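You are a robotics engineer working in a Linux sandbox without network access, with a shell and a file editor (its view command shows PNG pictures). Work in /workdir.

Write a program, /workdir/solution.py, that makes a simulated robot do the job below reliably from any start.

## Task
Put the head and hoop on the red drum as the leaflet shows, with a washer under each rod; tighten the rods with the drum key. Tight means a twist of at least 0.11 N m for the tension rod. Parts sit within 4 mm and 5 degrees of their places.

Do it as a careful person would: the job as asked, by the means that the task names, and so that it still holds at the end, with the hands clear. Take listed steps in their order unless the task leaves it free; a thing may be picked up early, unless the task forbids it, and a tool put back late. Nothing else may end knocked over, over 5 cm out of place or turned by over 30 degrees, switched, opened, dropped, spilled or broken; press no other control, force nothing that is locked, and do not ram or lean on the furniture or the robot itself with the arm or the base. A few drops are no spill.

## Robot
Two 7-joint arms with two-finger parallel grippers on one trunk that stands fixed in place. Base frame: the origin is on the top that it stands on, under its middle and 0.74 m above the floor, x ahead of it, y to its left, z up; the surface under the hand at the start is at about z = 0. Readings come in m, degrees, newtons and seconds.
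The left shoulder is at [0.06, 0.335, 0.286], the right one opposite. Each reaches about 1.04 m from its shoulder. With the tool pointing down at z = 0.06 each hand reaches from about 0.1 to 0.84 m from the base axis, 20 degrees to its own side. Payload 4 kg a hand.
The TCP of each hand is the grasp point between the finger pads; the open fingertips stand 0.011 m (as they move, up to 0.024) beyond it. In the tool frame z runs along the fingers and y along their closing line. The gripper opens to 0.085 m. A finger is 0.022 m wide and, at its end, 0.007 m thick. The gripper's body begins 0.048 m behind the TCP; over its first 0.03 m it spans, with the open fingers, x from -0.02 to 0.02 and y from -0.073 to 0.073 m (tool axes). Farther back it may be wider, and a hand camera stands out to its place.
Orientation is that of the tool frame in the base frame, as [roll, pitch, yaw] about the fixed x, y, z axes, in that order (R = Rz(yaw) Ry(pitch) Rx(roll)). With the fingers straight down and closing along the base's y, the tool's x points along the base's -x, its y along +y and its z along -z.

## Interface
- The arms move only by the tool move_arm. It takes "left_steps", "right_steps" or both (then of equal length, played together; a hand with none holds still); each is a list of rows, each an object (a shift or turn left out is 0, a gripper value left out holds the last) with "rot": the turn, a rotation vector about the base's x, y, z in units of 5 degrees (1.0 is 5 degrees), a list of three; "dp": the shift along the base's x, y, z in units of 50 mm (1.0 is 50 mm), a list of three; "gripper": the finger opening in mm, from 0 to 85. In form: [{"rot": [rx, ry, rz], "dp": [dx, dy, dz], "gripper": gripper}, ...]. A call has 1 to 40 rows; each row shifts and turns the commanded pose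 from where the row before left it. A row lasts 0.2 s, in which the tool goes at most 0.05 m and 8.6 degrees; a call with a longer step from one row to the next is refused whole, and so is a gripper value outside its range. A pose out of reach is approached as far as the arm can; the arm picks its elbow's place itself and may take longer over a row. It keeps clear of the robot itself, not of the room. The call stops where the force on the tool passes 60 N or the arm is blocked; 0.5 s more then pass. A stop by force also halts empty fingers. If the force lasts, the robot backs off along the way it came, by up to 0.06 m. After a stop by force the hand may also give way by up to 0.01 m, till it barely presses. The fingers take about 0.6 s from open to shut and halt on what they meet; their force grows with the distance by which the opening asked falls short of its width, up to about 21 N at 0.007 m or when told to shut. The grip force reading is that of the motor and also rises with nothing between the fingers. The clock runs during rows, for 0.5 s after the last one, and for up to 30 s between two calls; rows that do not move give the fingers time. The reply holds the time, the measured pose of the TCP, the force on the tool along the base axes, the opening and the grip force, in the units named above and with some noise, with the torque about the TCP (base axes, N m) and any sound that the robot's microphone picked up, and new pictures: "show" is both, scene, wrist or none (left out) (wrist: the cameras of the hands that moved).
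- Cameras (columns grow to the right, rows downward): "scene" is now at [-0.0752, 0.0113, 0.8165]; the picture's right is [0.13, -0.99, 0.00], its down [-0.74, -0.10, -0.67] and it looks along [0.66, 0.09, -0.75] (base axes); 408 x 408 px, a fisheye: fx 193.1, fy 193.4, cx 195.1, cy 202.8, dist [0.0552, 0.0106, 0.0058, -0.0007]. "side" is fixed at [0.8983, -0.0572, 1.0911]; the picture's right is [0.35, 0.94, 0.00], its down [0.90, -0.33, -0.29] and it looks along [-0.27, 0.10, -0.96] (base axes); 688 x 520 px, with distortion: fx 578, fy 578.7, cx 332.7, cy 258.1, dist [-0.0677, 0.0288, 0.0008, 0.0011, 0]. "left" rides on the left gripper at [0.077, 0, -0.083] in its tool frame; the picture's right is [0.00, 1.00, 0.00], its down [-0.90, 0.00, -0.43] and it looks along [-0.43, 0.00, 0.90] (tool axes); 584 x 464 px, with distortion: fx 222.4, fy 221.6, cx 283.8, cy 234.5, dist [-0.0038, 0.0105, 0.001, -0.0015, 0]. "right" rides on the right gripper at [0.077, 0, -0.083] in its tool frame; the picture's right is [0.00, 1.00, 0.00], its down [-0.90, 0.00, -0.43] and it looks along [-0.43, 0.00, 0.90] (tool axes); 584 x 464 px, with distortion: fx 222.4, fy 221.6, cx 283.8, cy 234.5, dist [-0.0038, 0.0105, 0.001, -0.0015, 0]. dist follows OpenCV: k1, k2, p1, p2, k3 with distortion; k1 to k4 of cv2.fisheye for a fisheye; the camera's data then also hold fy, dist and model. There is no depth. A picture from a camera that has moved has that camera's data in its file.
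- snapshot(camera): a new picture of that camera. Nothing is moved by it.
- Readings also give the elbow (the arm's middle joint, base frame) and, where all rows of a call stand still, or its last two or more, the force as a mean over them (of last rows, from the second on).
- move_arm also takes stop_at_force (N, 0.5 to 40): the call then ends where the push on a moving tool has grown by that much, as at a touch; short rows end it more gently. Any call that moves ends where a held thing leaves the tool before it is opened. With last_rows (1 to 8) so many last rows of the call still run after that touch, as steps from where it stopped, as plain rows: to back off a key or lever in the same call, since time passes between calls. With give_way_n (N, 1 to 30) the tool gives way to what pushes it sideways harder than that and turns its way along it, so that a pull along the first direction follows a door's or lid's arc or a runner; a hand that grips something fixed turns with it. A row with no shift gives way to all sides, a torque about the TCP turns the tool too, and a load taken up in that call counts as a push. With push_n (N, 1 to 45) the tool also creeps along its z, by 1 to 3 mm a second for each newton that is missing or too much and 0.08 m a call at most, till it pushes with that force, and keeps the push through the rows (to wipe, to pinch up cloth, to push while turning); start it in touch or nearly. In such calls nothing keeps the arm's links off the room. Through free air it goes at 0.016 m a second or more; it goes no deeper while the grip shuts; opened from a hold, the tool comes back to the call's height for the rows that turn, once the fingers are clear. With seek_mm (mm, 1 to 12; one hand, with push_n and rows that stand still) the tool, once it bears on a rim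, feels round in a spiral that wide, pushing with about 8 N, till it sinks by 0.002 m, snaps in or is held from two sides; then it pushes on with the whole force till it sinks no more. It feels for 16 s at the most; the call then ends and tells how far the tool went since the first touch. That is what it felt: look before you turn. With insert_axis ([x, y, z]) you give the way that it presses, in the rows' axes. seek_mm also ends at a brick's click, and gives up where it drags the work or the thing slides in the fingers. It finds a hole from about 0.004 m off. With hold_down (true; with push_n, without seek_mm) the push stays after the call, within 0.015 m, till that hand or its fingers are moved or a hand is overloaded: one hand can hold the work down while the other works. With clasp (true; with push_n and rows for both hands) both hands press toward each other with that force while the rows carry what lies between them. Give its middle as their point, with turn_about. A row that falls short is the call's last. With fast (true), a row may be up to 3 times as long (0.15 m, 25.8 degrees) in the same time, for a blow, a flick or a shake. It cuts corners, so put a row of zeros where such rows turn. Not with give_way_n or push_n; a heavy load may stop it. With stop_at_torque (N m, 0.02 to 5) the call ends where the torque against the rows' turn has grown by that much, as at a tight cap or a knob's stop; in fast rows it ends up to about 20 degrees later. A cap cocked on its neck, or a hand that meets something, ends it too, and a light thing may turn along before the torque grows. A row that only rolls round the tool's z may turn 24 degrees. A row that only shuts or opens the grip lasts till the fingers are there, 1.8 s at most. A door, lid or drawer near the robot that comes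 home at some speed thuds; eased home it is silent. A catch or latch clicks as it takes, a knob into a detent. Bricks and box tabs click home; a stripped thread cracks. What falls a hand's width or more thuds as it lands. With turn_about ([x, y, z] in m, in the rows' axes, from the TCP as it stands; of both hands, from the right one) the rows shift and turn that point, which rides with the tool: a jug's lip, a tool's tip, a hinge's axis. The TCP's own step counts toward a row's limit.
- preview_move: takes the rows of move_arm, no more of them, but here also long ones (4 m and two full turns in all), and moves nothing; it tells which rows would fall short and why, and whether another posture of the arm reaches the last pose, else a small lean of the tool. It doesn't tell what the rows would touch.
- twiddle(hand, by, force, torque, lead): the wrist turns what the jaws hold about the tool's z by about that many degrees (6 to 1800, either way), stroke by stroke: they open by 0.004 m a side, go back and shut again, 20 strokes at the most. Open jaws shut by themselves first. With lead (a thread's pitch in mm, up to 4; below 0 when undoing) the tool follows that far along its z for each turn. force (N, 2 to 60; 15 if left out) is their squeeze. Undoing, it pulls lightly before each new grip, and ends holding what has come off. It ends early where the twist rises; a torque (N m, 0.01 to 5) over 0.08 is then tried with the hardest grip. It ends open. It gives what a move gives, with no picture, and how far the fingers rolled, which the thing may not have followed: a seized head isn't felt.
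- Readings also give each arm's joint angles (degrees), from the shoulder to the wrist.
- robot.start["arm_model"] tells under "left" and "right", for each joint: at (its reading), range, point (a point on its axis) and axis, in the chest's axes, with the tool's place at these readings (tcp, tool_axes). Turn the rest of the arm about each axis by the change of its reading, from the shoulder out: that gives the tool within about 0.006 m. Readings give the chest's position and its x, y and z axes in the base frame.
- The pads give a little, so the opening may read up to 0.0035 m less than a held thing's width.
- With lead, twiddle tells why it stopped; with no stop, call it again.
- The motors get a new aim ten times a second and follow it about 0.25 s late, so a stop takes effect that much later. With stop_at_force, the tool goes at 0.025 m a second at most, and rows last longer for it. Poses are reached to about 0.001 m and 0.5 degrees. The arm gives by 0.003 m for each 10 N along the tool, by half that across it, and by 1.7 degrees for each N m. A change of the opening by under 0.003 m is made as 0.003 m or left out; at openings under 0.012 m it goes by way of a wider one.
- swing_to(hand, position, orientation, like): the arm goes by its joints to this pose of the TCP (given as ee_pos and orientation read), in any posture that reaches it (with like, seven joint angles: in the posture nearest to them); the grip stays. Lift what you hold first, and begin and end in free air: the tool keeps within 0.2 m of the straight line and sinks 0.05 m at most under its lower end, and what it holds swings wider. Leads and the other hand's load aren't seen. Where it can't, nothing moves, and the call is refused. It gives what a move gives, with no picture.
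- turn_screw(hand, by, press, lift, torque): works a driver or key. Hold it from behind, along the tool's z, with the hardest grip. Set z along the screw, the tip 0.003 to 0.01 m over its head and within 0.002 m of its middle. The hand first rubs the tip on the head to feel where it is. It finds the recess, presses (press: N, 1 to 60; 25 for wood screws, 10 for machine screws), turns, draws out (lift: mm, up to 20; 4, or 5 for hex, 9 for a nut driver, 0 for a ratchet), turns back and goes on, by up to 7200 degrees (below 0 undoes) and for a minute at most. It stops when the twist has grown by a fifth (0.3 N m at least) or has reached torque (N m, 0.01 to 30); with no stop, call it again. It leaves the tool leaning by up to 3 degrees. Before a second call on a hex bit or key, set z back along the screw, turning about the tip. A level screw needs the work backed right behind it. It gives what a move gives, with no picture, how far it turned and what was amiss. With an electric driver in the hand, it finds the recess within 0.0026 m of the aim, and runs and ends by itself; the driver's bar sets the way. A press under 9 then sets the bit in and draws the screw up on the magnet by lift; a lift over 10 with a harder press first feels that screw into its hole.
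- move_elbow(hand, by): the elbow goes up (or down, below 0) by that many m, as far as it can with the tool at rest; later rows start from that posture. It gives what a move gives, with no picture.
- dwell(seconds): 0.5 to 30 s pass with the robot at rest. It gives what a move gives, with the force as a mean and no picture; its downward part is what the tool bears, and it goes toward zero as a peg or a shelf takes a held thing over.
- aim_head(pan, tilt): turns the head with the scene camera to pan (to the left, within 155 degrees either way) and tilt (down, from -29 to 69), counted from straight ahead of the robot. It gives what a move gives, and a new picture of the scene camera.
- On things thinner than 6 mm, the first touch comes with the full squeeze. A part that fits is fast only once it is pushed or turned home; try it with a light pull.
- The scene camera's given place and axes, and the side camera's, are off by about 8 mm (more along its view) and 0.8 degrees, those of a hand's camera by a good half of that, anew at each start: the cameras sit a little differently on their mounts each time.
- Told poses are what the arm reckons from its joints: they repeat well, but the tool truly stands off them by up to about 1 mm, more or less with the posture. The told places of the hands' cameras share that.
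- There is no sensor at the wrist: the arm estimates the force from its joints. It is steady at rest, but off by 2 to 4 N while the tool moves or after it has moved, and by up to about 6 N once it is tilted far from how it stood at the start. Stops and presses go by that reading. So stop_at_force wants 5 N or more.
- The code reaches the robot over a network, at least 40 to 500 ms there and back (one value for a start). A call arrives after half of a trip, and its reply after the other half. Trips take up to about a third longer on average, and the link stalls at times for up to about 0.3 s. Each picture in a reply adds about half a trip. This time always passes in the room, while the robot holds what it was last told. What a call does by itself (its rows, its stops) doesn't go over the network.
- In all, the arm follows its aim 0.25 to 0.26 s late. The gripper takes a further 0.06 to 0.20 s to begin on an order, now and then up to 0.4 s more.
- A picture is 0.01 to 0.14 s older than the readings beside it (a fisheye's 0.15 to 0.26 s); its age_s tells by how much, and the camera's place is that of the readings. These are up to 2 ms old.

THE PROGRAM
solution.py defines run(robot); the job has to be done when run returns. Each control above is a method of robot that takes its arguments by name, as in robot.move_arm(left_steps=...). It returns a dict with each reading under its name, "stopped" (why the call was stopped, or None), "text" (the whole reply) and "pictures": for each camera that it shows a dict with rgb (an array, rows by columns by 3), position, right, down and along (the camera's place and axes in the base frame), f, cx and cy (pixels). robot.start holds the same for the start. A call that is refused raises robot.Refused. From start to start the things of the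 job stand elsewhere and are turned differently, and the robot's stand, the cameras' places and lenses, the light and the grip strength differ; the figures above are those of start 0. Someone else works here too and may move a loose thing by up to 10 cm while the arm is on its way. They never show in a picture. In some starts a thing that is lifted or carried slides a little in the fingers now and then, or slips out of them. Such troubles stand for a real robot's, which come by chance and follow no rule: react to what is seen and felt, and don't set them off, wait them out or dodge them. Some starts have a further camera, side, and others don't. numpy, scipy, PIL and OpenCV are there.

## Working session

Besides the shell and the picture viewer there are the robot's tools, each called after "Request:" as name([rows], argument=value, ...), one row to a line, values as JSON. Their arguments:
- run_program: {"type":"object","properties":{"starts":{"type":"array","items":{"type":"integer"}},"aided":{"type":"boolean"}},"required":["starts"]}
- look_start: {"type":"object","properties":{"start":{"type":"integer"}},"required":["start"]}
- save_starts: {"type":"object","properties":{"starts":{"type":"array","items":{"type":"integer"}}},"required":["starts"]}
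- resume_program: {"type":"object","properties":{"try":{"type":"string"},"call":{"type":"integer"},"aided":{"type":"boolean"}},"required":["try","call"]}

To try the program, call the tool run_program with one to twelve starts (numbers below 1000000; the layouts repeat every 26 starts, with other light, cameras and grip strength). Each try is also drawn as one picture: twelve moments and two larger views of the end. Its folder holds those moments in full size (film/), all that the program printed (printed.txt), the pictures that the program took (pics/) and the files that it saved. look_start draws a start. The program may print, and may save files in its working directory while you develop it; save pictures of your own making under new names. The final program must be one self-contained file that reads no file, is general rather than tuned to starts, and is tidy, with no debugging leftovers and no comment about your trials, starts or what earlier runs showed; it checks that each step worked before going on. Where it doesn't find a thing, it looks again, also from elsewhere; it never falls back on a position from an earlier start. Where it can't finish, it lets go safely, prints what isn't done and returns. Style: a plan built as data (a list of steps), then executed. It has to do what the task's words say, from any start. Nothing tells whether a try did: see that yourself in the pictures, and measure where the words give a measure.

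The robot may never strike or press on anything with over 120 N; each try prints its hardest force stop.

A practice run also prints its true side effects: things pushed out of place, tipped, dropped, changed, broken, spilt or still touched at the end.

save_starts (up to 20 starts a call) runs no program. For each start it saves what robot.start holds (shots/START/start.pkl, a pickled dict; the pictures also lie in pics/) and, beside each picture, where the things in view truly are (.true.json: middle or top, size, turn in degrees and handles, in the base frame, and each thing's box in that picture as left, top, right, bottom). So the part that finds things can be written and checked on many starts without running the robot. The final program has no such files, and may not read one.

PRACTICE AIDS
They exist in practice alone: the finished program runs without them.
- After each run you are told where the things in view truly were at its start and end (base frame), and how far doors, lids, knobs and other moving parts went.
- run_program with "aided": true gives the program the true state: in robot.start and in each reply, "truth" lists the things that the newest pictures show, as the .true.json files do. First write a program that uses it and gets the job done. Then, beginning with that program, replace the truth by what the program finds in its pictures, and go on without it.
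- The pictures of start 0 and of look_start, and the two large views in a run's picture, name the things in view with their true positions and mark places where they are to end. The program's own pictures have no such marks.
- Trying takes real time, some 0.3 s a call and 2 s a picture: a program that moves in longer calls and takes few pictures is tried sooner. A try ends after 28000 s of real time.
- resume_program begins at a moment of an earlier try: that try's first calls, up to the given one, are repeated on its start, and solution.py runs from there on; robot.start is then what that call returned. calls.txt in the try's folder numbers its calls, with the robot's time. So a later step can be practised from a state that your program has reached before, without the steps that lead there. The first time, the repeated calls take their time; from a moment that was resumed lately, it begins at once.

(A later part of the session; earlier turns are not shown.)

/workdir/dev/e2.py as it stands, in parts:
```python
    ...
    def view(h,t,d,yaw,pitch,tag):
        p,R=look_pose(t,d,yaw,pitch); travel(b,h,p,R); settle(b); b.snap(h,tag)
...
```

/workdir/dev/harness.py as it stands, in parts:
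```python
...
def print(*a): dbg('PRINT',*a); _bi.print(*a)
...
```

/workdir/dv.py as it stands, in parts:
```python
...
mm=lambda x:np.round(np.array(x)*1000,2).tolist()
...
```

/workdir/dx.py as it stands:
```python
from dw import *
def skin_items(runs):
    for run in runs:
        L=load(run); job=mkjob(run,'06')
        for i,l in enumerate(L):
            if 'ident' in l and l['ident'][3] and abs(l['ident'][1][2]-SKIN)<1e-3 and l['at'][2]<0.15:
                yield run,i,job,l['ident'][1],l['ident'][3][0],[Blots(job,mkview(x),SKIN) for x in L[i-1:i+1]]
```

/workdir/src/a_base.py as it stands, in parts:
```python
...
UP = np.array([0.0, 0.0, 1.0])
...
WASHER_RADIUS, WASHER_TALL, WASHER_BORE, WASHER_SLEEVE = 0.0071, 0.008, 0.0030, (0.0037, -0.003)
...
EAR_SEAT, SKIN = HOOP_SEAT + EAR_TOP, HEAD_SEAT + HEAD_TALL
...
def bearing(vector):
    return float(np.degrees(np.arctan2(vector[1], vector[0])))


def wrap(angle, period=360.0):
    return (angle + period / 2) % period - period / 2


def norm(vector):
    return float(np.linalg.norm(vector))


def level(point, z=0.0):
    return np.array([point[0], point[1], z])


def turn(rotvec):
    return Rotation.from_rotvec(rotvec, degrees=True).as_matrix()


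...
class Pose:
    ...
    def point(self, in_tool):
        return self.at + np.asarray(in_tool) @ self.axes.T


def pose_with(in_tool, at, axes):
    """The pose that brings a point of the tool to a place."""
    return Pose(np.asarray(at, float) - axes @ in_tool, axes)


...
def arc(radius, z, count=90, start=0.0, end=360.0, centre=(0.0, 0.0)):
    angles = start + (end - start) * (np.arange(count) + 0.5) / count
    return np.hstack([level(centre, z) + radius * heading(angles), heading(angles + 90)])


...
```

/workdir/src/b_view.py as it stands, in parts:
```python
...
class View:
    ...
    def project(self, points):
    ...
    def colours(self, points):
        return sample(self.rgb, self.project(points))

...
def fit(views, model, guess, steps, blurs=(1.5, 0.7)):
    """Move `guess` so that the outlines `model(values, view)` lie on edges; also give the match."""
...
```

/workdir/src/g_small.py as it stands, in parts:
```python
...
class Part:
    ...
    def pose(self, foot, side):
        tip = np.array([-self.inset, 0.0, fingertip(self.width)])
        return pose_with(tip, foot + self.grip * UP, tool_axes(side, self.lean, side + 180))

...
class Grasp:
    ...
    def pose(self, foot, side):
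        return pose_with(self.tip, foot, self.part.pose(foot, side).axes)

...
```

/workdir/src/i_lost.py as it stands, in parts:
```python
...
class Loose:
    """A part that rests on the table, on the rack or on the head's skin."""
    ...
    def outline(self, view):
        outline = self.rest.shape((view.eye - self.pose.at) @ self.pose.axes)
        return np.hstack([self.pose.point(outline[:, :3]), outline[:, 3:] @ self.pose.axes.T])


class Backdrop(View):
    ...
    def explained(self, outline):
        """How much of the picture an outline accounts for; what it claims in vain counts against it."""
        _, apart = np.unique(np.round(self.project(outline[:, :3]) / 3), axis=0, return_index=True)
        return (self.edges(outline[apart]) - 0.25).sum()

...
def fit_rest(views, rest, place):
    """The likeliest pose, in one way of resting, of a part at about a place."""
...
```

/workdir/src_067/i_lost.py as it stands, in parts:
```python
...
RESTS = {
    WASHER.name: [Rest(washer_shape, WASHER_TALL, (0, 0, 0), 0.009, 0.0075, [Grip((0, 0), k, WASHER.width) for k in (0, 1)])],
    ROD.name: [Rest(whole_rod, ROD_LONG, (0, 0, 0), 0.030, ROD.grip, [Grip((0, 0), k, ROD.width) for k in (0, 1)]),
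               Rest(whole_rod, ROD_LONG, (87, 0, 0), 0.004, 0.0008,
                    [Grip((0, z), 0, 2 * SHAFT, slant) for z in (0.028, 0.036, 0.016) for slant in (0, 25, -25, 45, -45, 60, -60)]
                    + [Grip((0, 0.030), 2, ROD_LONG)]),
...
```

```bash
cd /workdir; cat src/a_base.py; cat src/g_small.py
```

```text
"""Assemble the red drum: head, hoop, four washers, four rods, then tighten with the key.

Lengths are in metres and angles in degrees, in the robot's base frame. Everything is
found with the two hand cameras, by fitting outlines of the parts to the pictures.
"""
from dataclasses import dataclass
from itertools import product

import cv2
import numpy as np
from scipy.ndimage import gaussian_filter1d
from scipy.optimize import least_squares, minimize
from scipy.spatial.transform import Rotation

UP = np.array([0.0, 0.0, 1.0])

# The robot.
CAMERA_AT, CAMERA_PITCH = np.array([0.077, 0.0, -0.083]), 25.5
FINGER_HALF, WIDE_OPEN = 0.011, 0.085
WRIST, REACH, FOLDED, WRIST_END = 0.309, 0.729, 0.25, 170.0
CRUISE, USUAL_POSTURE = 0.21, [-35, 20, -30, 80, 10, 80, 0]

# Shapes of the parts. A (radius, height) pair is a circular edge, measured from the part's foot.
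SHELL_RIM = ((0.1000, 0.0965), (0.0918, 0.0965))
SHELL_RADIUS, SHELL_TOP = 0.100, 0.100
LUG_CIRCLE, LUG_TOP, LUG_RADIUS, LUG_MOUTH = 0.122, 0.063, 0.0082, 0.0038
HEAD_RING, HEAD_LINE, HEAD_TALL, HEAD_RADIUS = 0.0327, 0.0013, 0.0175, 0.1085
STAND_RADIUS, HEAD_ON_STAND, HEAD_SEAT, HOOP_SEAT, HOOP_LOOSE = 0.050, 0.060, 0.084, 0.083, 0.0847
HOOP_LIP, CAUGHT_LIFT, CAUGHT_TILT = (0.1092, 0.0283), 0.005, 2.8
HOOP_INNER_TOP, HOOP_INNER_FOOT = (0.1040, 0.0262), (0.1040, 0.0080)
EAR_TOP, EAR_HOLE, EAR_ROUND = 0.0110, 0.0050, 0.0100
LEAFLET_FACE = np.array([(0.0, -0.21, 0.0), (0.0, 0.21, 0.0), (-0.135, 0.21, 0.265), (-0.135, -0.21, 0.265)])
RACK_TOP, RACK_HALF, RACK_ENDS, RACK_PITCH, KEY_SLOT = 0.030, 0.018, (-0.02, 0.34), 0.038, 0.315
WASHER_RADIUS, WASHER_TALL, WASHER_BORE, WASHER_SLEEVE = 0.0071, 0.008, 0.0030, (0.0037, -0.003)
ROD_LONG, ROD_SQUARE, ROD_COLLAR, ROD_SEAT, ROD_PITCH = 0.060, 0.0051, (0.00545, 0.051), 0.060, 0.00106
KEY_TALL, KEY_WING, KEY_SOCKET = 0.040, (0.046, 0.007, 0.015), 0.008
EAR_SEAT, SKIN = HOOP_SEAT + EAR_TOP, HEAD_SEAT + HEAD_TALL


class Trouble(Exception):
    """A step did not come out as it should."""


# ---------------------------------------------------------------- geometry

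def heading(angle):
    """Level unit vector(s) at this angle from the base's x."""
    a = np.radians(angle)
    return np.stack([np.cos(a), np.sin(a), np.zeros_like(a)], -1)


def bearing(vector):
    return float(np.degrees(np.arctan2(vector[1], vector[0])))


def wrap(angle, period=360.0):
    return (angle + period / 2) % period - period / 2


def norm(vector):
    return float(np.linalg.norm(vector))


def level(point, z=0.0):
    return np.array([point[0], point[1], z])


def turn(rotvec):
    return Rotation.from_rotvec(rotvec, degrees=True).as_matrix()


def rotvec(matrix):
    return Rotation.from_matrix(matrix).as_rotvec(degrees=True)


def tool_axes(camera_side, lean=0.0, toward=0.0):
    """Fingers down, the camera on the side `camera_side`, the wrist leaning `toward` a heading."""
    return turn(lean * heading(toward + 90)) @ turn(camera_side * UP) @ np.diag([1.0, -1.0, -1.0])


def side_and_lean(axes):
    """The camera's side and the lean (a level rotation vector) of tool axes."""
    across = np.cross(-UP, axes[:, 2])
    lean = across / max(norm(across), 1e-9) * np.degrees(np.arctan2(norm(across), -axes[2, 2]))
    return bearing(turn(-lean) @ axes[:, 0]), lean


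@dataclass
class Pose:
    """Place and axes of a tool."""
    at: np.ndarray
    axes: np.ndarray

    @property
    def side(self):
        return side_and_lean(self.axes)[0]

    def shifted(self, shift):
        return Pose(self.at + shift, self.axes)

    def turned(self, angle, about):
        spin = turn(angle * UP)
        return Pose(about + spin @ (self.at - about), spin @ self.axes)

    def point(self, in_tool):
        return self.at + np.asarray(in_tool) @ self.axes.T


def pose_with(in_tool, at, axes):
    """The pose that brings a point of the tool to a place."""
    return Pose(np.asarray(at, float) - axes @ in_tool, axes)


def viewpoint(eye, side, pitch=0.0):
    """The camera at `eye`, looking down, or by `pitch` back toward its fingers."""
    return pose_with(CAMERA_AT, eye, tool_axes(side, pitch - CAMERA_PITCH, side))


def fingertip(opening):
    """How far the fingertips stand beyond the TCP at this opening."""
    return 0.011 + 0.95 * (np.sqrt(0.05715 ** 2 - (opening / 2 - 0.0049) ** 2) - 0.043)


# An outline is an array of rows (x, y, z, tx, ty, tz): points on edges, with their tangents.

def arc(radius, z, count=90, start=0.0, end=360.0, centre=(0.0, 0.0)):
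    angles = start + (end - start) * (np.arange(count) + 0.5) / count
    return np.hstack([level(centre, z) + radius * heading(angles), heading(angles + 90)])


def segment(a, b, count=8):
    a, b = np.array(a, float), np.array(b, float)
    points = a + np.outer((np.arange(count) + 0.5) / count, b - a)
    return np.hstack([points, np.tile((b - a) / norm(b - a), (count, 1))])


def post(eye, radius, low, high):
    """The edges of an upright cylinder, as seen from `eye`."""
    toward = bearing(eye)
    sides = [segment(foot + low * UP, foot + high * UP, int((high - low) / 0.0015))
             for foot in radius * heading(toward + np.array([90, -90]))]
    return np.vstack([arc(radius, high, 28), arc(radius, low, 14, toward - 90, toward + 90), *sides])


def block(eye, size, top, rounding):
    """The silhouette of an upright box with rounded edges, as seen from `eye`."""
    half, centre, edges = np.diag(np.array(size) / 2 - rounding), (top - size[2] / 2) * UP, []
    for k, s, t in product(range(3), (1, -1), (1, -1)):
        along, a, b = half[k], s * half[k - 1], t * half[k - 2]
        sight = eye - centre - a - b
        if (sight @ a) * (sight @ b) < 0:
            out = np.cross(along, sight)
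            middle = centre + a + b + rounding * out / norm(out) * np.sign(out @ (a + b))
            edges.append(segment(middle - along, middle + along, 5 + int(size[k] / 0.004)))
    return np.vstack(edges)


def placed(outline, origin, yaw=0.0, tilt=(0.0, 0.0)):
    axes = turn([tilt[0], tilt[1], 0.0]) @ turn(yaw * UP)
    return np.hstack([outline[:, :3] @ axes.T + origin, outline[:, 3:] @ axes.T])


# ---------------------------------------------------------------- washers and rods
# A shape gives a part's outline, about the middle of its foot, as seen from an eye in the part's axes.

EAR_EDGE = np.vstack([arc(0.0107, -0.003, 20, -58, 58),
                      *(segment((0.006, 0.0089 * s, -0.003), (-0.007, 0.0184 * s, -0.003), 10) for s in (1, -1))])
WASHER_TRIES = [(ahead, 0.0, 0.0) for ahead in (0.0, 0.002, -0.002, 0.004, -0.004)]
WASHER_PLAY = 0.0015  # how far a rod can stand off the middle of an ear's hole


def washer_shape(eye):
    return np.vstack([post(eye, WASHER_RADIUS, 0.0, WASHER_TALL), arc(WASHER_BORE, WASHER_TALL - 0.001, 14)])


def rod_shape(eye):
    corners = ROD_SQUARE / np.sqrt(2) * heading(np.arange(45, 406, 90)) + ROD_LONG * UP
    return np.vstack([arc(*ROD_COLLAR, 28), *(segment(a, b, 4) for a, b in zip(corners, corners[1:]))])


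def key_shape(eye):
    return block(eye, KEY_WING, KEY_TALL, 0.003)


def bare_ear(eye):
    return np.vstack([EAR_EDGE, arc(0.0040, -0.0015, 20)])


def washer_on_ear(eye):
    return np.vstack([EAR_EDGE, washer_shape(eye)])


def racked_rod(eye):
    edges = [segment((x, -0.025, RACK_TOP), (x, 0.025, RACK_TOP), 14) for x in (-RACK_HALF, RACK_HALF)]
    holes = [arc(0.0033, RACK_TOP, 12, centre=(0.0, y)) for y in (-RACK_PITCH, 0.0, RACK_PITCH)]
    return np.vstack([rod_shape(eye), *edges, *holes])


def rack_end(eye):
    """The top of the rack, about the foot of the key's peg."""
    end = RACK_ENDS[1] - KEY_SLOT
    return np.vstack([*(segment((x, -0.04, 0.0), (x, end, 0.0), 20) for x in (-RACK_HALF, RACK_HALF)),
                      segment((-RACK_HALF, end, 0.0), (RACK_HALF, end, 0.0), 24)])


def racked_key(eye):
    return np.vstack([key_shape(eye), rack_end(eye)])


def over_ear(shape, spot, station):
    """The shape of a part that stands at a lug, with the washer and the ear below its head."""
    below = placed(np.vstack([EAR_EDGE, arc(WASHER_RADIUS, WASHER_TALL, 28)]), (EAR_SEAT - spot.at[2]) * UP, station - spot.yaw)
    return lambda eye: np.vstack([shape(eye), below])


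def best_place(views, shape, guess, reach):
    """Where near a guess, and at its height, a small thing's outline fits best; and the match."""
    outlines = {view: guess.put(shape(turn(-guess.yaw * UP) @ (view.eye - guess.at))) for view in views}
    shift, = search(views, outlines[views[0]], grid((0.0, 0.0), reach, 0.0005), 1.0)
    shift, match = fit(views, lambda values, view: placed(outlines[view], level(values)), shift[:2], (0.0005, 0.0005), (0.7,))
    return Spot(guess.at + level(shift), guess.yaw), match


def locate(views, shape, guess, reach=0.005, least=0.25):
    """A small thing near a guess; None if it is not there."""
    found, match = best_place(views, shape, guess, reach)
    return found if match > least else None


@dataclass
class Part:
    """A kind of small part, and how the fingers take it."""
    name: str
    racked: object  # its shape in the rack
    slots: tuple  # its places along the rack
    foot: float  # the height of its foot there
    grip: float  # the height of the fingertips over its foot
    inset: float  # how far from the middle of the pads it is held
    lean: float
    opening: float
    width: float

    def pose(self, foot, side):
        tip = np.array([-self.inset, 0.0, fingertip(self.width)])
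        return pose_with(tip, foot + self.grip * UP, tool_axes(side, self.lean, side + 180))

    def home(self, job, index=0):
        return Spot(level(job.slot(self.slots[index]), self.foot), job.rack.yaw)


WASHER = Part("washer", washer_shape, tuple(RACK_PITCH * np.arange(4)), RACK_TOP, 0.0025, 0.0045, 10.0, 0.026, 0.0142)
ROD = Part("rod", racked_rod, tuple(RACK_PITCH * np.arange(4, 8)), 0.0, 0.0523, 0.003, 10.0, 0.020, 0.0053)
KEY = Part("key", racked_key, (KEY_SLOT,), RACK_TOP, 0.027, 0.0, 0.0, 0.024, 0.007)


@dataclass
class Rod:
    """A rod in its lug: its foot, the heading of its head's flats, and how far it has been turned in."""
    at: np.ndarray
    yaw: float
    turned: float = 0.0

    @property
    def socket(self):
        """Where the key's foot is when it is on this rod."""
        return self.at + (ROD_LONG - KEY_SOCKET) * UP


class Grasp:
    """A small part between the fingers of a hand."""

    def __init__(self, hand, part, foot):
        self.hand, self.part = hand, part
        self.tip = (foot - hand.pose.at) @ hand.pose.axes * (1, 0, 1)

    def pose(self, foot, side):
        return pose_with(self.tip, foot, self.part.pose(foot, side).axes)

    @property
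    def foot(self):
        return self.hand.pose.point(self.tip)

    def holds(self):
        return -0.002 < self.hand.opening - self.part.width < 0.003

    def check(self):
        if not self.holds():
            raise Trouble(f"the {self.part.name} is no longer in the fingers")

    def survey(self, job, foot, side):
        """Two views of what lies below, with the part's foot carried to a place."""
        views = [job.alone(self.hand).look_from(self.pose(foot - inward * heading(side), side)) for inward in (0.022, 0.0)]
        self.check()
        return views

    def aim_at(self, foot, side):
        self.hand.settle(self.pose(foot, side), self.tip)

    def lower(self, z, force=6.0):
        """Straight down until the part's foot is at this height or touches; give its height."""
        self.hand.feel(self.hand.aim.shifted((z - self.foot[2]) * UP), force)
        self.check()
        return self.foot[2]

    def insert(self, mouth, side, least, most, force, tries):
        """Sink the part's foot in at a mouth; where it meets the edge, lift it and try a little beside."""
        for ahead, aside, twist in tries:
            self.aim_at(mouth + turn(side * UP) @ (ahead, aside, 0.007), side + twist)
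            if self.lower(mouth[2] - most, force) < mouth[2] - least:
                return
            self.hand.rise(0.007)
        raise Trouble(f"the {self.part.name} did not go in")

    def firm(self):
        """Whether the part holds the hand still against a slight sway to either side."""
        hand, rest, places = self.hand, self.hand.aim, []
        across = rest.axes[:, 1]
        for sway in (0.002, -0.002):
            hand.rig.play({hand: [rest.shifted(sway * across)] * 3})
            places.append(hand.pose.at @ across)
        hand.move(rest)
        return places[0] - places[1] < 0.0007

    def regrip(self, foot):
        """Open on the standing part, and shut again with the tool's axis over its foot."""
        hand = self.hand
        hand.grip(self.part.opening)
        hand.rise(0.003)
        pose = self.part.pose(foot, hand.pose.side)
        hand.aim = hand.pose
        hand.move(pose)
        hand.grip(0.0)
        self.tip = (foot - hand.pose.at) @ hand.pose.axes * (1, 0, 1)
        self.check()


def room(job, hand, part, foot, side, drum=True):
    """How much clearance and reach a hand has to spare when it holds a part at a place."""
    pose = part.pose(foot, side)
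    body = gripper_points(part.opening)
    gap = job.gaps(pose.point(body[body[:, 2] < -0.01]), drum).min()
    return min(gap, hand.spare_reach(pose.shifted(0.03 * UP)))


def room_at_lug(job, hand, part, index):
    foot = job.lug(index, EAR_SEAT if part is WASHER else EAR_SEAT + WASHER_TALL)
    return room(job, hand, part, foot, job.station(index), drum=False)


def hand_for_lug(job, part, index):
    return max(job.rig.hands, key=lambda hand: room_at_lug(job, hand, part, index))


def seize(job, hand, part, foot, side):
    """Come down on a standing part and shut the fingers on it; None if they don't get it."""
    pose = part.pose(foot, side)
    if norm(level(pose.at - hand.aim.at)) > 0.01:
        hand.travel(pose.shifted(0.022 * UP), CRUISE, part.opening)
    hand.settle(pose.shifted(0.008 * UP), (foot - pose.at) @ pose.axes)
    hand.feel(hand.aim.shifted((pose.at[2] - hand.pose.at[2]) * UP))
    hand.grip(0.0)
    if (grasp := Grasp(hand, part, foot)).holds():
        job.held = grasp
    else:
        hand.grip(part.opening)
        hand.rise(0.022)
    return job.held


def take(job, hand, part, shape, guess, side):
    """Look and feel for a part that should stand at a place, and take hold of it; None if it is not there."""
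    hover = part.pose(guess.at + 0.022 * UP, side)
    found = locate([hand.look_from(hover, CRUISE, part.opening)], shape, guess, 0.0035)
    if found is None:
        found = locate([hand.look_from(hover.shifted(0.015 * UP - 0.05 * heading(side)), 0.0)], shape, guess, 0.008, 0.3)
    return seize(job, hand, part, (found or guess).at, side)


def fetch(job, part, index):
    """A part from the rack, else from its lug or wherever it has fallen, in the hand that has the most room."""
    home = part.home(job, index)

    def ease(hand, side):
        return (min(room(job, hand, part, home.at, side), room_at_lug(job, hand, part, index), 0.02)
                - 0.00002 * abs(side) + 0.01 * hand.spare_reach(part.pose(home.at, side)))
    hand, side = max(product(job.rig.hands, home.yaw + np.array([0, 90, -90])), key=lambda pair: ease(*pair))
    maybe_upturned = part is WASHER and part.slots[index] in job.emptied
    if not maybe_upturned and (grasp := take(job, job.alone(hand), part, part.racked, home, side)):
        job.emptied.add(part.slots[index])
        hand.rise(RACK_TOP + 0.014 - part.foot, 0.006)
        grasp.check()
        return grasp
    shape, z = (washer_shape, EAR_SEAT) if part is WASHER else (rod_shape, LUG_TOP)
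    hand, fallen = hand_for_lug(job, part, index), Spot(job.lug(index, z), job.station(index))
    return take(job, job.alone(hand), part, shape, fallen, fallen.yaw) or retrieve(job, part, hand)


def let_go(job, rise=0.03):
    hand = job.held.hand
    hand.grip(job.held.part.width + 0.011)
    job.held = None
    hand.rise(rise)


def washer_sits(job, hand, index):
    """Whether a washer is on its ear. A dark bare ear looks much like one, so in doubt the fingers feel for it."""
    ear = Spot(job.lug(index, EAR_SEAT), job.station(index))
    pose = Pose(ear.at + 0.052 * UP + 0.02 * heading(ear.yaw), tool_axes(ear.yaw, WASHER.lean, ear.yaw + 180))
    views = [job.alone(hand).look_from(pose, CRUISE, 0.04)]
    (washer, covered), (_, bare) = (best_place(views, shape, ear, 0.006) for shape in (washer_on_ear, bare_ear))
    if covered < max(bare - 0.02, 0.40):
        if seize(job, hand, WASHER, washer.at, ear.yaw) is None:
            return False
        let_go(job)
    job.washers[index] = washer
    return True


def put_washer(job, index):
    side, seat, grasp = job.station(index), job.lug(index, EAR_SEAT), job.held or fetch(job, WASHER, index)
    ear = locate(grasp.survey(job, seat + 0.035 * UP, side), bare_ear, Spot(seat, side), 0.006, 0.22)
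    if ear is None:
        raise Trouble("an ear of the hoop was not found")
    grasp.aim_at(ear.at + 0.009 * UP, side)
    grasp.lower(EAR_SEAT + 0.0005)
    let_go(job)
    if not washer_sits(job, grasp.hand, index):
        raise Trouble("a washer does not sit on its ear")


def thread_rod(grasp, axis, side, swing):
    """Push a rod down along an axis, its tip swung a little off it; tell whether the lug's thread took it."""
    hand, along = grasp.hand, (swing - ROD.grip * UP) / norm(swing - ROD.grip * UP)
    axes = turn(np.degrees(np.cross(-UP, along))) @ ROD.pose(axis, side).axes
    hand.settle(pose_with(grasp.tip, level(axis + swing, LUG_TOP + 0.006), axes), grasp.tip)
    unloaded = hand.read("contact_force")[2]
    stopped = hand.feel(hand.aim.shifted((grasp.foot[2] - ROD_SEAT + 0.002) * along), 8.0)
    grasp.check()
    if stopped and hand.read("contact_force")[2] <= unloaded:
        return False  # the tip has bounced off the lug's mouth, where a sway would shake the drum
    return grasp.firm() or grasp.firm()


def feed_rod(job, grasp, index):
    """Pass a rod down through its washer until the lug's thread takes it."""
    side, washer = job.station(index), job.washers[index]
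    washer = locate(grasp.survey(job, washer.at + (WASHER_TALL + 0.025) * UP, side), washer_on_ear, washer, 0.004, 0.17)
    if washer is None:
        raise Trouble("a washer was not found on its ear")
    grasp.insert(washer.at + WASHER_TALL * UP, side, 0.008, 0.030, 6.0, WASHER_TRIES)
    toward = level(job.lug(index) - washer.at)
    axis = washer.at + toward * min(0.55, WASHER_PLAY / norm(toward))
    for swing in [np.zeros(3), *0.0025 * heading(bearing(toward) + np.array([0, 72, -72, 144, -144]))]:
        if thread_rod(grasp, axis, side, swing):
            return
        grasp.hand.rise(LUG_TOP + 0.005 - grasp.foot[2], 0.004)
    grasp.aim_at(level(washer.at, LUG_TOP + 0.008), side)
    raise Trouble("a rod does not go into its lug")


def put_rod(job, index):
    """Put a rod in, after seeing to it that its washer is still there."""
    if job.held is None:
        bare = not washer_sits(job, hand_for_lug(job, ROD, index), index)
    else:
        bare = job.held.part is WASHER
    if bare:
        put_washer(job, index)
    grasp = job.held or fetch(job, ROD, index)
    if norm(grasp.foot - job.lug(index, LUG_TOP)) > 0.01 or not grasp.firm():
        feed_rod(job, grasp, index)
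    by_corners = grasp.hand.opening > ROD.width + 0.0015
    job.rods[index] = Rod(level(grasp.foot, ROD_SEAT), job.station(index) + 45 * by_corners)
    let_go(job)
```

```bash
cd /workdir; cat dw.py; cat tw5.py; ls runs | tail -20; cat > tx1.py <<'E'
from dx import *
for run,i,job,place,T,views in skin_items(['073_start85','073_start70','073_start58']):
    print(run,i,mm(place) if 'mm' in globals() else place,T['centre'],T['yaw'],T['tilt'])
E
python3 tx1.py
```

```text
from dv import *
import re
def wdata(runs=('85','70','3','17','44','58')):
    out=[]
    for s in runs:
        run=f'072_start{s}'; L=load(run)
        lie=[l for l in open(f'runs/{run}/out.txt') if l.startswith('LIE')][0]
        T=eval(lie[4:lie.index(' drum')])
        cl=[l for l in L if 'close' in l]; ov=[l for l in L if l['tag']=='over']
        items=[]
        for a,b in zip(cl[::2],cl[1::2]):
            t=min(T,key=lambda t:norm(level(np.array(t[0])-a['close'])))
            if t[0][2]<0: continue
            items.append((t,a['close'],(a,b)))
        out.append((s,ov,items))
    return out
class _H: pass
def mkjob(run,idx='07'):
    st=pickle.load(open(glob.glob(f'/workdir/runs/{run}/state_{idx}_*.pkl')[0],'rb'))
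    job=Job.__new__(Job)
    def un(o):
        if isinstance(o,tuple) and o and isinstance(o[0],str) and o[0]=='DC': return globals()[o[1]](**{k:un(v) for k,v in o[2].items()})
        if isinstance(o,list): return [un(x) for x in o]
        if isinstance(o,dict): return {k:un(v) for k,v in o.items()}
        return o
    for k,v in st['job'].items(): setattr(job,k,un(v))
    return job
from dw import *
rng=np.random.default_rng(0)
def con(v,p):
    return v.standing_out(v.project(grid(p,0.02,0.002,p[2])).reshape(21,21,2))[9:12,9:12].max()
for s,ov,items in wdata():
    job=mkjob(f'072_start{s}'); job.washers={0:0,1:0,2:0}; T=[np.array(t[0][0]) for t in items]
    for t,place,ls in items:
        vs=[Blots(job,mkview(l),place[2]) for l in ls]
        def ev(place):
            b=max([fit_rest(vs,r,place) for r in RESTS['washer']],key=lambda f:sum(v.explained(f.outline(v)) for v in vs))
            return f'm{np.mean([v.edges(b.outline(v)).mean() for v in vs]):.2f} c'+'/'.join(f'{con(v,b.middle):.2f}' for v in vs)
        cand=[p for v in vs for _,p in v.specks() if min(norm(level(x-p)) for x in T)>0.02][:3]
        if place[2]==RACK_TOP: cand+=[level(job.slot(RACK_PITCH*k),RACK_TOP) for k in range(4) if min(norm(level(x-job.slot(RACK_PITCH*k))) for x in T)>0.02][:2]
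        print(s,t[0][2],t[2],ev(place),' FALSE',' | '.join(ev(p) for p in cand))
067_start97
067_start98
067_start99
068_start85
069_start85
070_start85
071_start85
072_start100
072_start17
072_start3
072_start44
072_start58
072_start70
072_start85
072_start95
073_start17
073_start3
073_start58
073_start70
073_start85
073_start85 10 [574.9, -31.27, 101.5] [0.572, -0.03, 0.108] 62.0 180
073_start85 13 [504.18, -37.18, 101.5] [0.504, -0.035, 0.108] -54.0 180
073_start85 16 [503.48, -40.59, 101.5] [0.503, -0.04, 0.109] -180.0 90
073_start85 19 [504.89, -40.18, 101.5] [0.504, -0.039, 0.108] -135.0 0
073_start85 58 [504.6, -36.87, 101.5] [0.504, -0.036, 0.108] 91.0 0
073_start85 73 [542.09, -79.87, 101.5] [0.54, -0.078, 0.108] 67.0 180
073_start85 101 [503.8, -37.36, 101.5] [0.502, -0.036, 0.109] 139.0 90
073_start85 104 [504.99, -33.36, 101.5] [0.504, -0.032, 0.108] -45.0 0
073_start70 23 [525.26, -65.86, 101.5] [0.525, -0.065, 0.108] 106.0 0
073_start70 62 [524.86, -62.18, 101.5] [0.524, -0.063, 0.109] -90.0 90
073_start70 65 [525.65, -66.48, 101.5] [0.525, -0.067, 0.109] 1.0 90
073_start70 68 [522.55, -69.68, 101.5] [0.524, -0.069, 0.108] 46.0 0
073_start70 96 [524.16, -66.47, 101.5] [0.524, -0.067, 0.108] 166.0 180
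073_start70 99 [525.06, -70.08, 101.5] [0.526, -0.069, 0.109] 9.0 90
073_start70 102 [522.64, -63.18, 101.5] [0.523, -0.064, 0.108] -179.0 180
073_start70 105 [523.96, -69.57, 101.5] [0.524, -0.07, 0.109] 0.0 90
073_start70 108 [523.76, -64.67, 101.5] [0.524, -0.065, 0.108] 179.0 180
073_start70 118 [523.67, -70.37, 101.5] [0.524, -0.069, 0.109] 0.0 90
073_start70 121 [522.46, -64.38, 101.5] [0.524, -0.065, 0.108] -180.0 180
073_start70 124 [523.96, -69.08, 101.5] [0.523, -0.07, 0.109] 0.0 90
073_start58 23 [482.31, 38.95, 101.5] [0.485, 0.039, 0.108] 102.0 0
```

```bash
cd /workdir; cat > tx2.py <<'E'
from dx import *
rows=[]
for run,i,job,place,T,views in skin_items(['073_start85','073_start70','073_start58']):
    ims=[]
    for v in views:
        c=v.project(np.array(T['centre'])*[1,1,0]+[0,0,SKIN+0.006]).astype(int)
        im=v.picture['rgb'][c[1]-24:c[1]+24,c[0]-24:c[0]+24]
        im=cv2.resize(im,None,fx=3,fy=3,interpolation=cv2.INTER_CUBIC)
        ims.append(im)
    im=np.hstack(ims).copy(); cv2.putText(im,f"{run[-2:]}:{i} t{T['tilt']} y{T['yaw']:.0f}",(2,12),0,0.42,(255,0,0),1)
    rows.append(im)
while len(rows)%4: rows.append(rows[0]*0)
M=np.vstack([np.hstack(rows[k:k+4]) for k in range(0,len(rows),4)])
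cv2.imwrite('v/skin.png',M[...,::-1])
E
python3 tx2.py
```

```text
(no output)
```

View /workdir/v/skin.png

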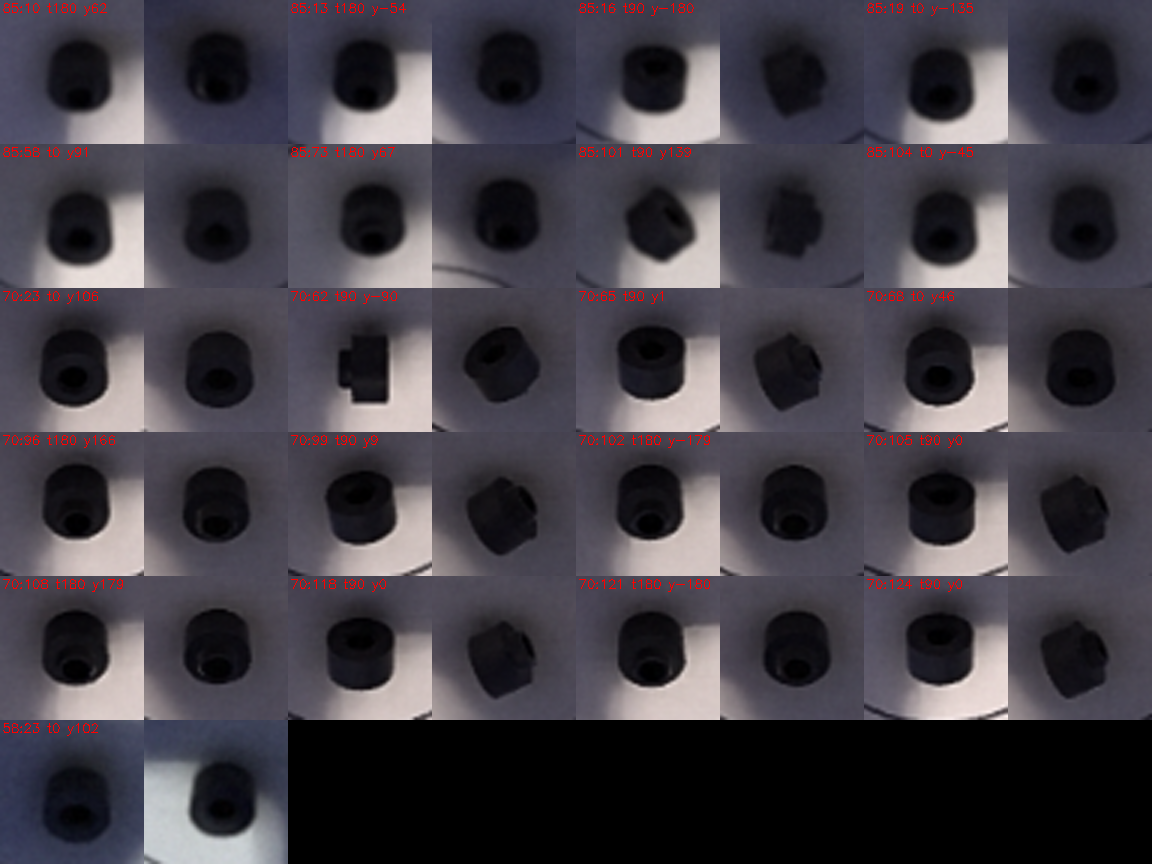

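```bash
cd /workdir; cat > tx3.py <<'E'
from dx import *
import sys
def mk(rest,place,values):
    axes = turn(values[2] * UP) @ turn(rest.tilt)
    dz=values[3] if len(values)>3 else 0
    return Loose(rest, place[2], pose_with(rest.tall / 2 * UP, place + level(values, rest.middle+dz), axes))
def bore(view,lo):
    eye=(view.eye-lo.pose.at)@lo.pose.axes
    z=WASHER_TALL if eye[2]>0 else WASHER_SLEEVE[1]
    face=abs(eye[2]-z)/norm(eye)
    inner=view.colours(lo.pose.point(arc(0.0012,z,8)[:,:3])).mean()
    body=np.median(view.colours(lo.pose.point(arc(0.005,0.004,16)[:,:3])).mean(1))
    return np.log((body+5)/(inner+5)),face
for run,i,job,place,T,views in skin_items(['073_start85','073_start70','073_start58']):
    s=f"{run[-2:]}:{i} t{T['tilt']} y{T['yaw']:.0f}: "
    for rest in RESTS['washer']:
        l0=fit_rest(views,rest,place); d=l0.middle-place; y=bearing(l0.pose.axes[:,0])
        for flip in ((0,180) if rest.tilt[0] in (41,90) else (0,)):
            model=lambda v,view: mk(rest,place,v).outline(view)
            v,_=fit(views,model,[d[0],d[1],y+flip,0],(0.001,0.001,2,0.001))
            lo=mk(rest,place,v)
            s+=f" | {rest.tilt[0]}{'' if rest.tilt[0] in (0,180) else '@%d'%wrap(v[2])} e{sum(w.explained(lo.outline(w)) for w in views):.0f} z{v[3]*1e3:.1f} b"+'/'.join('%.2f'%bore(w,lo)[0] for w in views)
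    print(s)
E
time python3 tx3.py
```

```text
85:10 t180 y62:  | 0 e23 z-2.4 b0.19/0.47 | 41@165 e10 z0.1 b-0.01/-0.76 | 41@-7 e6 z-3.9 b0.72/0.04 | 90@2 e11 z-2.3 b0.30/-0.05 | 90@176 e12 z-3.6 b0.04/-1.02 | 180 e30 z0.5 b0.99/0.89
85:13 t180 y-54:  | 0 e25 z-2.5 b0.34/0.12 | 41@-171 e5 z-2.8 b0.06/0.13 | 41@32 e2 z-5.4 b-0.01/0.01 | 90@70 e14 z-3.5 b-1.02/0.07 | 90@-117 e11 z-2.8 b-0.02/0.16 | 180 e26 z0.7 b0.97/0.78
85:16 t90 y-180:  | 0 e12 z-0.6 b-0.04/0.05 | 41@164 e12 z-0.0 b0.28/0.15 | 41@-55 e5 z-0.4 b-0.25/-0.05 | 90@-179 e24 z0.7 b1.05/-0.10 | 90@0 e19 z0.4 b0.35/0.16 | 180 e11 z3.1 b-0.08/0.01
85:19 t0 y-135:  | 0 e38 z0.8 b1.11/1.14 | 41@84 e7 z-0.3 b0.68/0.17 | 41@-167 e8 z3.1 b0.39/-0.09 | 90@8 e12 z0.6 b0.07/-0.15 | 90@-179 e11 z0.2 b-0.05/-0.59 | 180 e32 z3.8 b0.35/0.30
85:58 t0 y91:  | 0 e39 z1.9 b1.30/0.99 | 41@165 e10 z1.0 b0.40/0.78 | 41@1 e2 z1.8 b0.73/0.42 | 90@7 e7 z1.9 b0.20/-0.15 | 90@-173 e5 z-0.3 b0.12/-0.40 | 180 e29 z5.0 b0.26/0.44
85:73 t180 y67:  | 0 e23 z-1.3 b0.19/0.28 | 41@158 e12 z-1.8 b-0.05/-0.21 | 41@-9 e4 z-2.0 b1.33/0.01 | 90@-1 e14 z-1.4 b0.54/-0.08 | 90@170 e13 z-1.6 b0.11/-0.70 | 180 e31 z2.1 b1.26/0.96
85:101 t90 y139:  | 0 e4 z-1.4 b-0.20/0.15 | 41@170 e7 z0.8 b-0.10/-0.17 | 41@56 e2 z2.5 b-0.01/0.06 | 90@137 e25 z1.7 b0.80/-0.13 | 90@-43 e13 z1.3 b-0.86/-0.78 | 180 e3 z1.1 b-0.16/0.23
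85:104 t0 y-45:  | 0 e42 z1.3 b1.13/1.17 | 41@54 e5 z1.4 b0.77/0.70 | 41@-127 e0 z0.4 b0.16/0.90 | 90@10 e11 z1.3 b0.16/-0.23 | 90@176 e10 z0.8 b0.02/-0.63 | 180 e29 z4.4 b0.28/0.48
70:23 t0 y106:  | 0 e38 z0.3 b1.35/1.11 | 41@73 e8 z0.1 b1.38/1.07 | 41@-111 e5 z0.2 b0.75/0.98 | 90@1 e5 z0.1 b0.40/-0.19 | 90@175 e5 z0.3 b0.01/-0.59 | 180 e33 z3.8 b0.40/0.36
70:62 t90 y-90:  | 0 e-2 z-3.7 b0.19/-0.13 | 41@163 e1 z0.4 b0.40/-0.01 | 41@-39 e-4 z-2.3 b-0.14/-0.17 | 90@92 e29 z0.7 b-1.21/1.15 | 90@-85 e19 z0.7 b-2.11/0.53 | 180 e-1 z-0.3 b-0.14/-0.09
70:65 t90 y1:  | 0 e12 z0.6 b-0.26/0.08 | 41@153 e6 z-1.1 b0.29/0.07 | 41@-45 e-0 z0.2 b-0.43/-0.02 | 90@-178 e34 z1.0 b1.33/0.62 | 90@1 e30 z0.9 b0.60/0.15 | 180 e4 z-1.9 b0.41/0.10
70:68 t0 y46:  | 0 e38 z0.7 b1.40/1.05 | 41@-163 e2 z0.8 b1.54/1.20 | 41@10 e-0 z0.8 b1.35/0.83 | 90@66 e7 z-0.4 b-0.47/-0.02 | 90@-120 e8 z-1.1 b-0.03/0.07 | 180 e28 z4.1 b0.32/0.33
70:96 t180 y166:  | 0 e29 z-2.7 b0.43/0.25 | 41@169 e6 z-0.7 b0.21/-0.19 | 41@-4 e6 z-4.2 b0.99/-0.06 | 90@95 e-2 z-0.1 b-1.22/-0.11 | 90@-86 e-1 z-2.7 b-1.10/-0.00 | 180 e36 z0.5 b1.29/0.87
70:99 t90 y9:  | 0 e11 z0.5 b-0.33/-0.01 | 41@151 e10 z-0.2 b0.15/-0.02 | 41@-27 e2 z-2.6 b-0.26/0.06 | 90@10 e32 z0.7 b0.54/0.28 | 90@-170 e32 z1.0 b1.25/0.93 | 180 e-4 z-3.2 b1.77/0.05
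70:102 t180 y-179:  | 0 e28 z-2.5 b0.28/0.20 | 41@169 e2 z-1.5 b-0.02/-0.03 | 41@2 e-4 z3.3 b-1.93/0.23 | 90@178 e5 z-2.8 b0.15/-0.69 | 90@6 e8 z-2.1 b0.45/-0.04 | 180 e30 z0.8 b1.29/0.78
70:105 t90 y0:  | 0 e10 z0.9 b-0.24/0.09 | 41@158 e4 z-0.8 b0.43/0.12 | 41@-32 e-2 z-2.3 b-0.34/0.06 | 90@0 e30 z1.1 b0.54/-0.09 | 90@-179 e32 z1.2 b1.27/0.68 | 180 e10 z-2.6 b0.28/0.07
70:108 t180 y179:  | 0 e30 z-2.1 b0.18/0.23 | 41@168 e1 z-0.2 b0.05/-0.26 | 41@-7 e-4 z0.1 b1.24/0.75 | 90@69 e7 z-2.6 b-1.00/-0.06 | 90@-122 e6 z-1.9 b-0.49/-0.01 | 180 e35 z1.1 b1.09/0.81
70:118 t90 y0:  | 0 e10 z0.9 b-0.27/0.16 | 41@133 e7 z-0.3 b-0.05/0.10 | 41@-47 e-3 z0.0 b-0.40/-0.02 | 90@0 e28 z0.9 b0.61/0.01 | 90@-179 e31 z1.0 b1.20/0.67 | 180 e11 z-3.5 b0.22/0.16
70:121 t180 y-180:  | 0 e30 z-2.3 b0.17/0.26 | 41@59 e3 z0.5 b-0.35/-0.04 | 41@-160 e0 z0.1 b0.03/-0.31 | 90@-176 e7 z-2.5 b0.10/-0.43 | 90@9 e9 z-2.0 b0.35/0.05 | 180 e39 z0.8 b1.17/0.85
70:124 t90 y0:  | 0 e10 z0.4 b-0.29/0.02 | 41@153 e5 z-0.6 b0.19/0.02 | 41@-44 e-2 z-0.3 b-0.43/-0.04 | 90@-179 e34 z0.9 b1.37/0.67 | 90@0 e28 z0.8 b0.60/0.32 | 180 e6 z-3.3 b0.26/0.06
58:23 t0 y102:  | 0 e38 z0.4 b1.10/0.98 | 41@10 e2 z-1.9 b0.60/0.00 | 41@176 e4 z0.5 b0.53/0.43 | 90@-67 e8 z0.4 b0.23/0.09 | 90@107 e5 z0.3 b0.07/-0.46 | 180 e25 z3.8 b0.27/-0.19
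real	0m50.036s
user	0m49.860s
sys	0m0.165s
```

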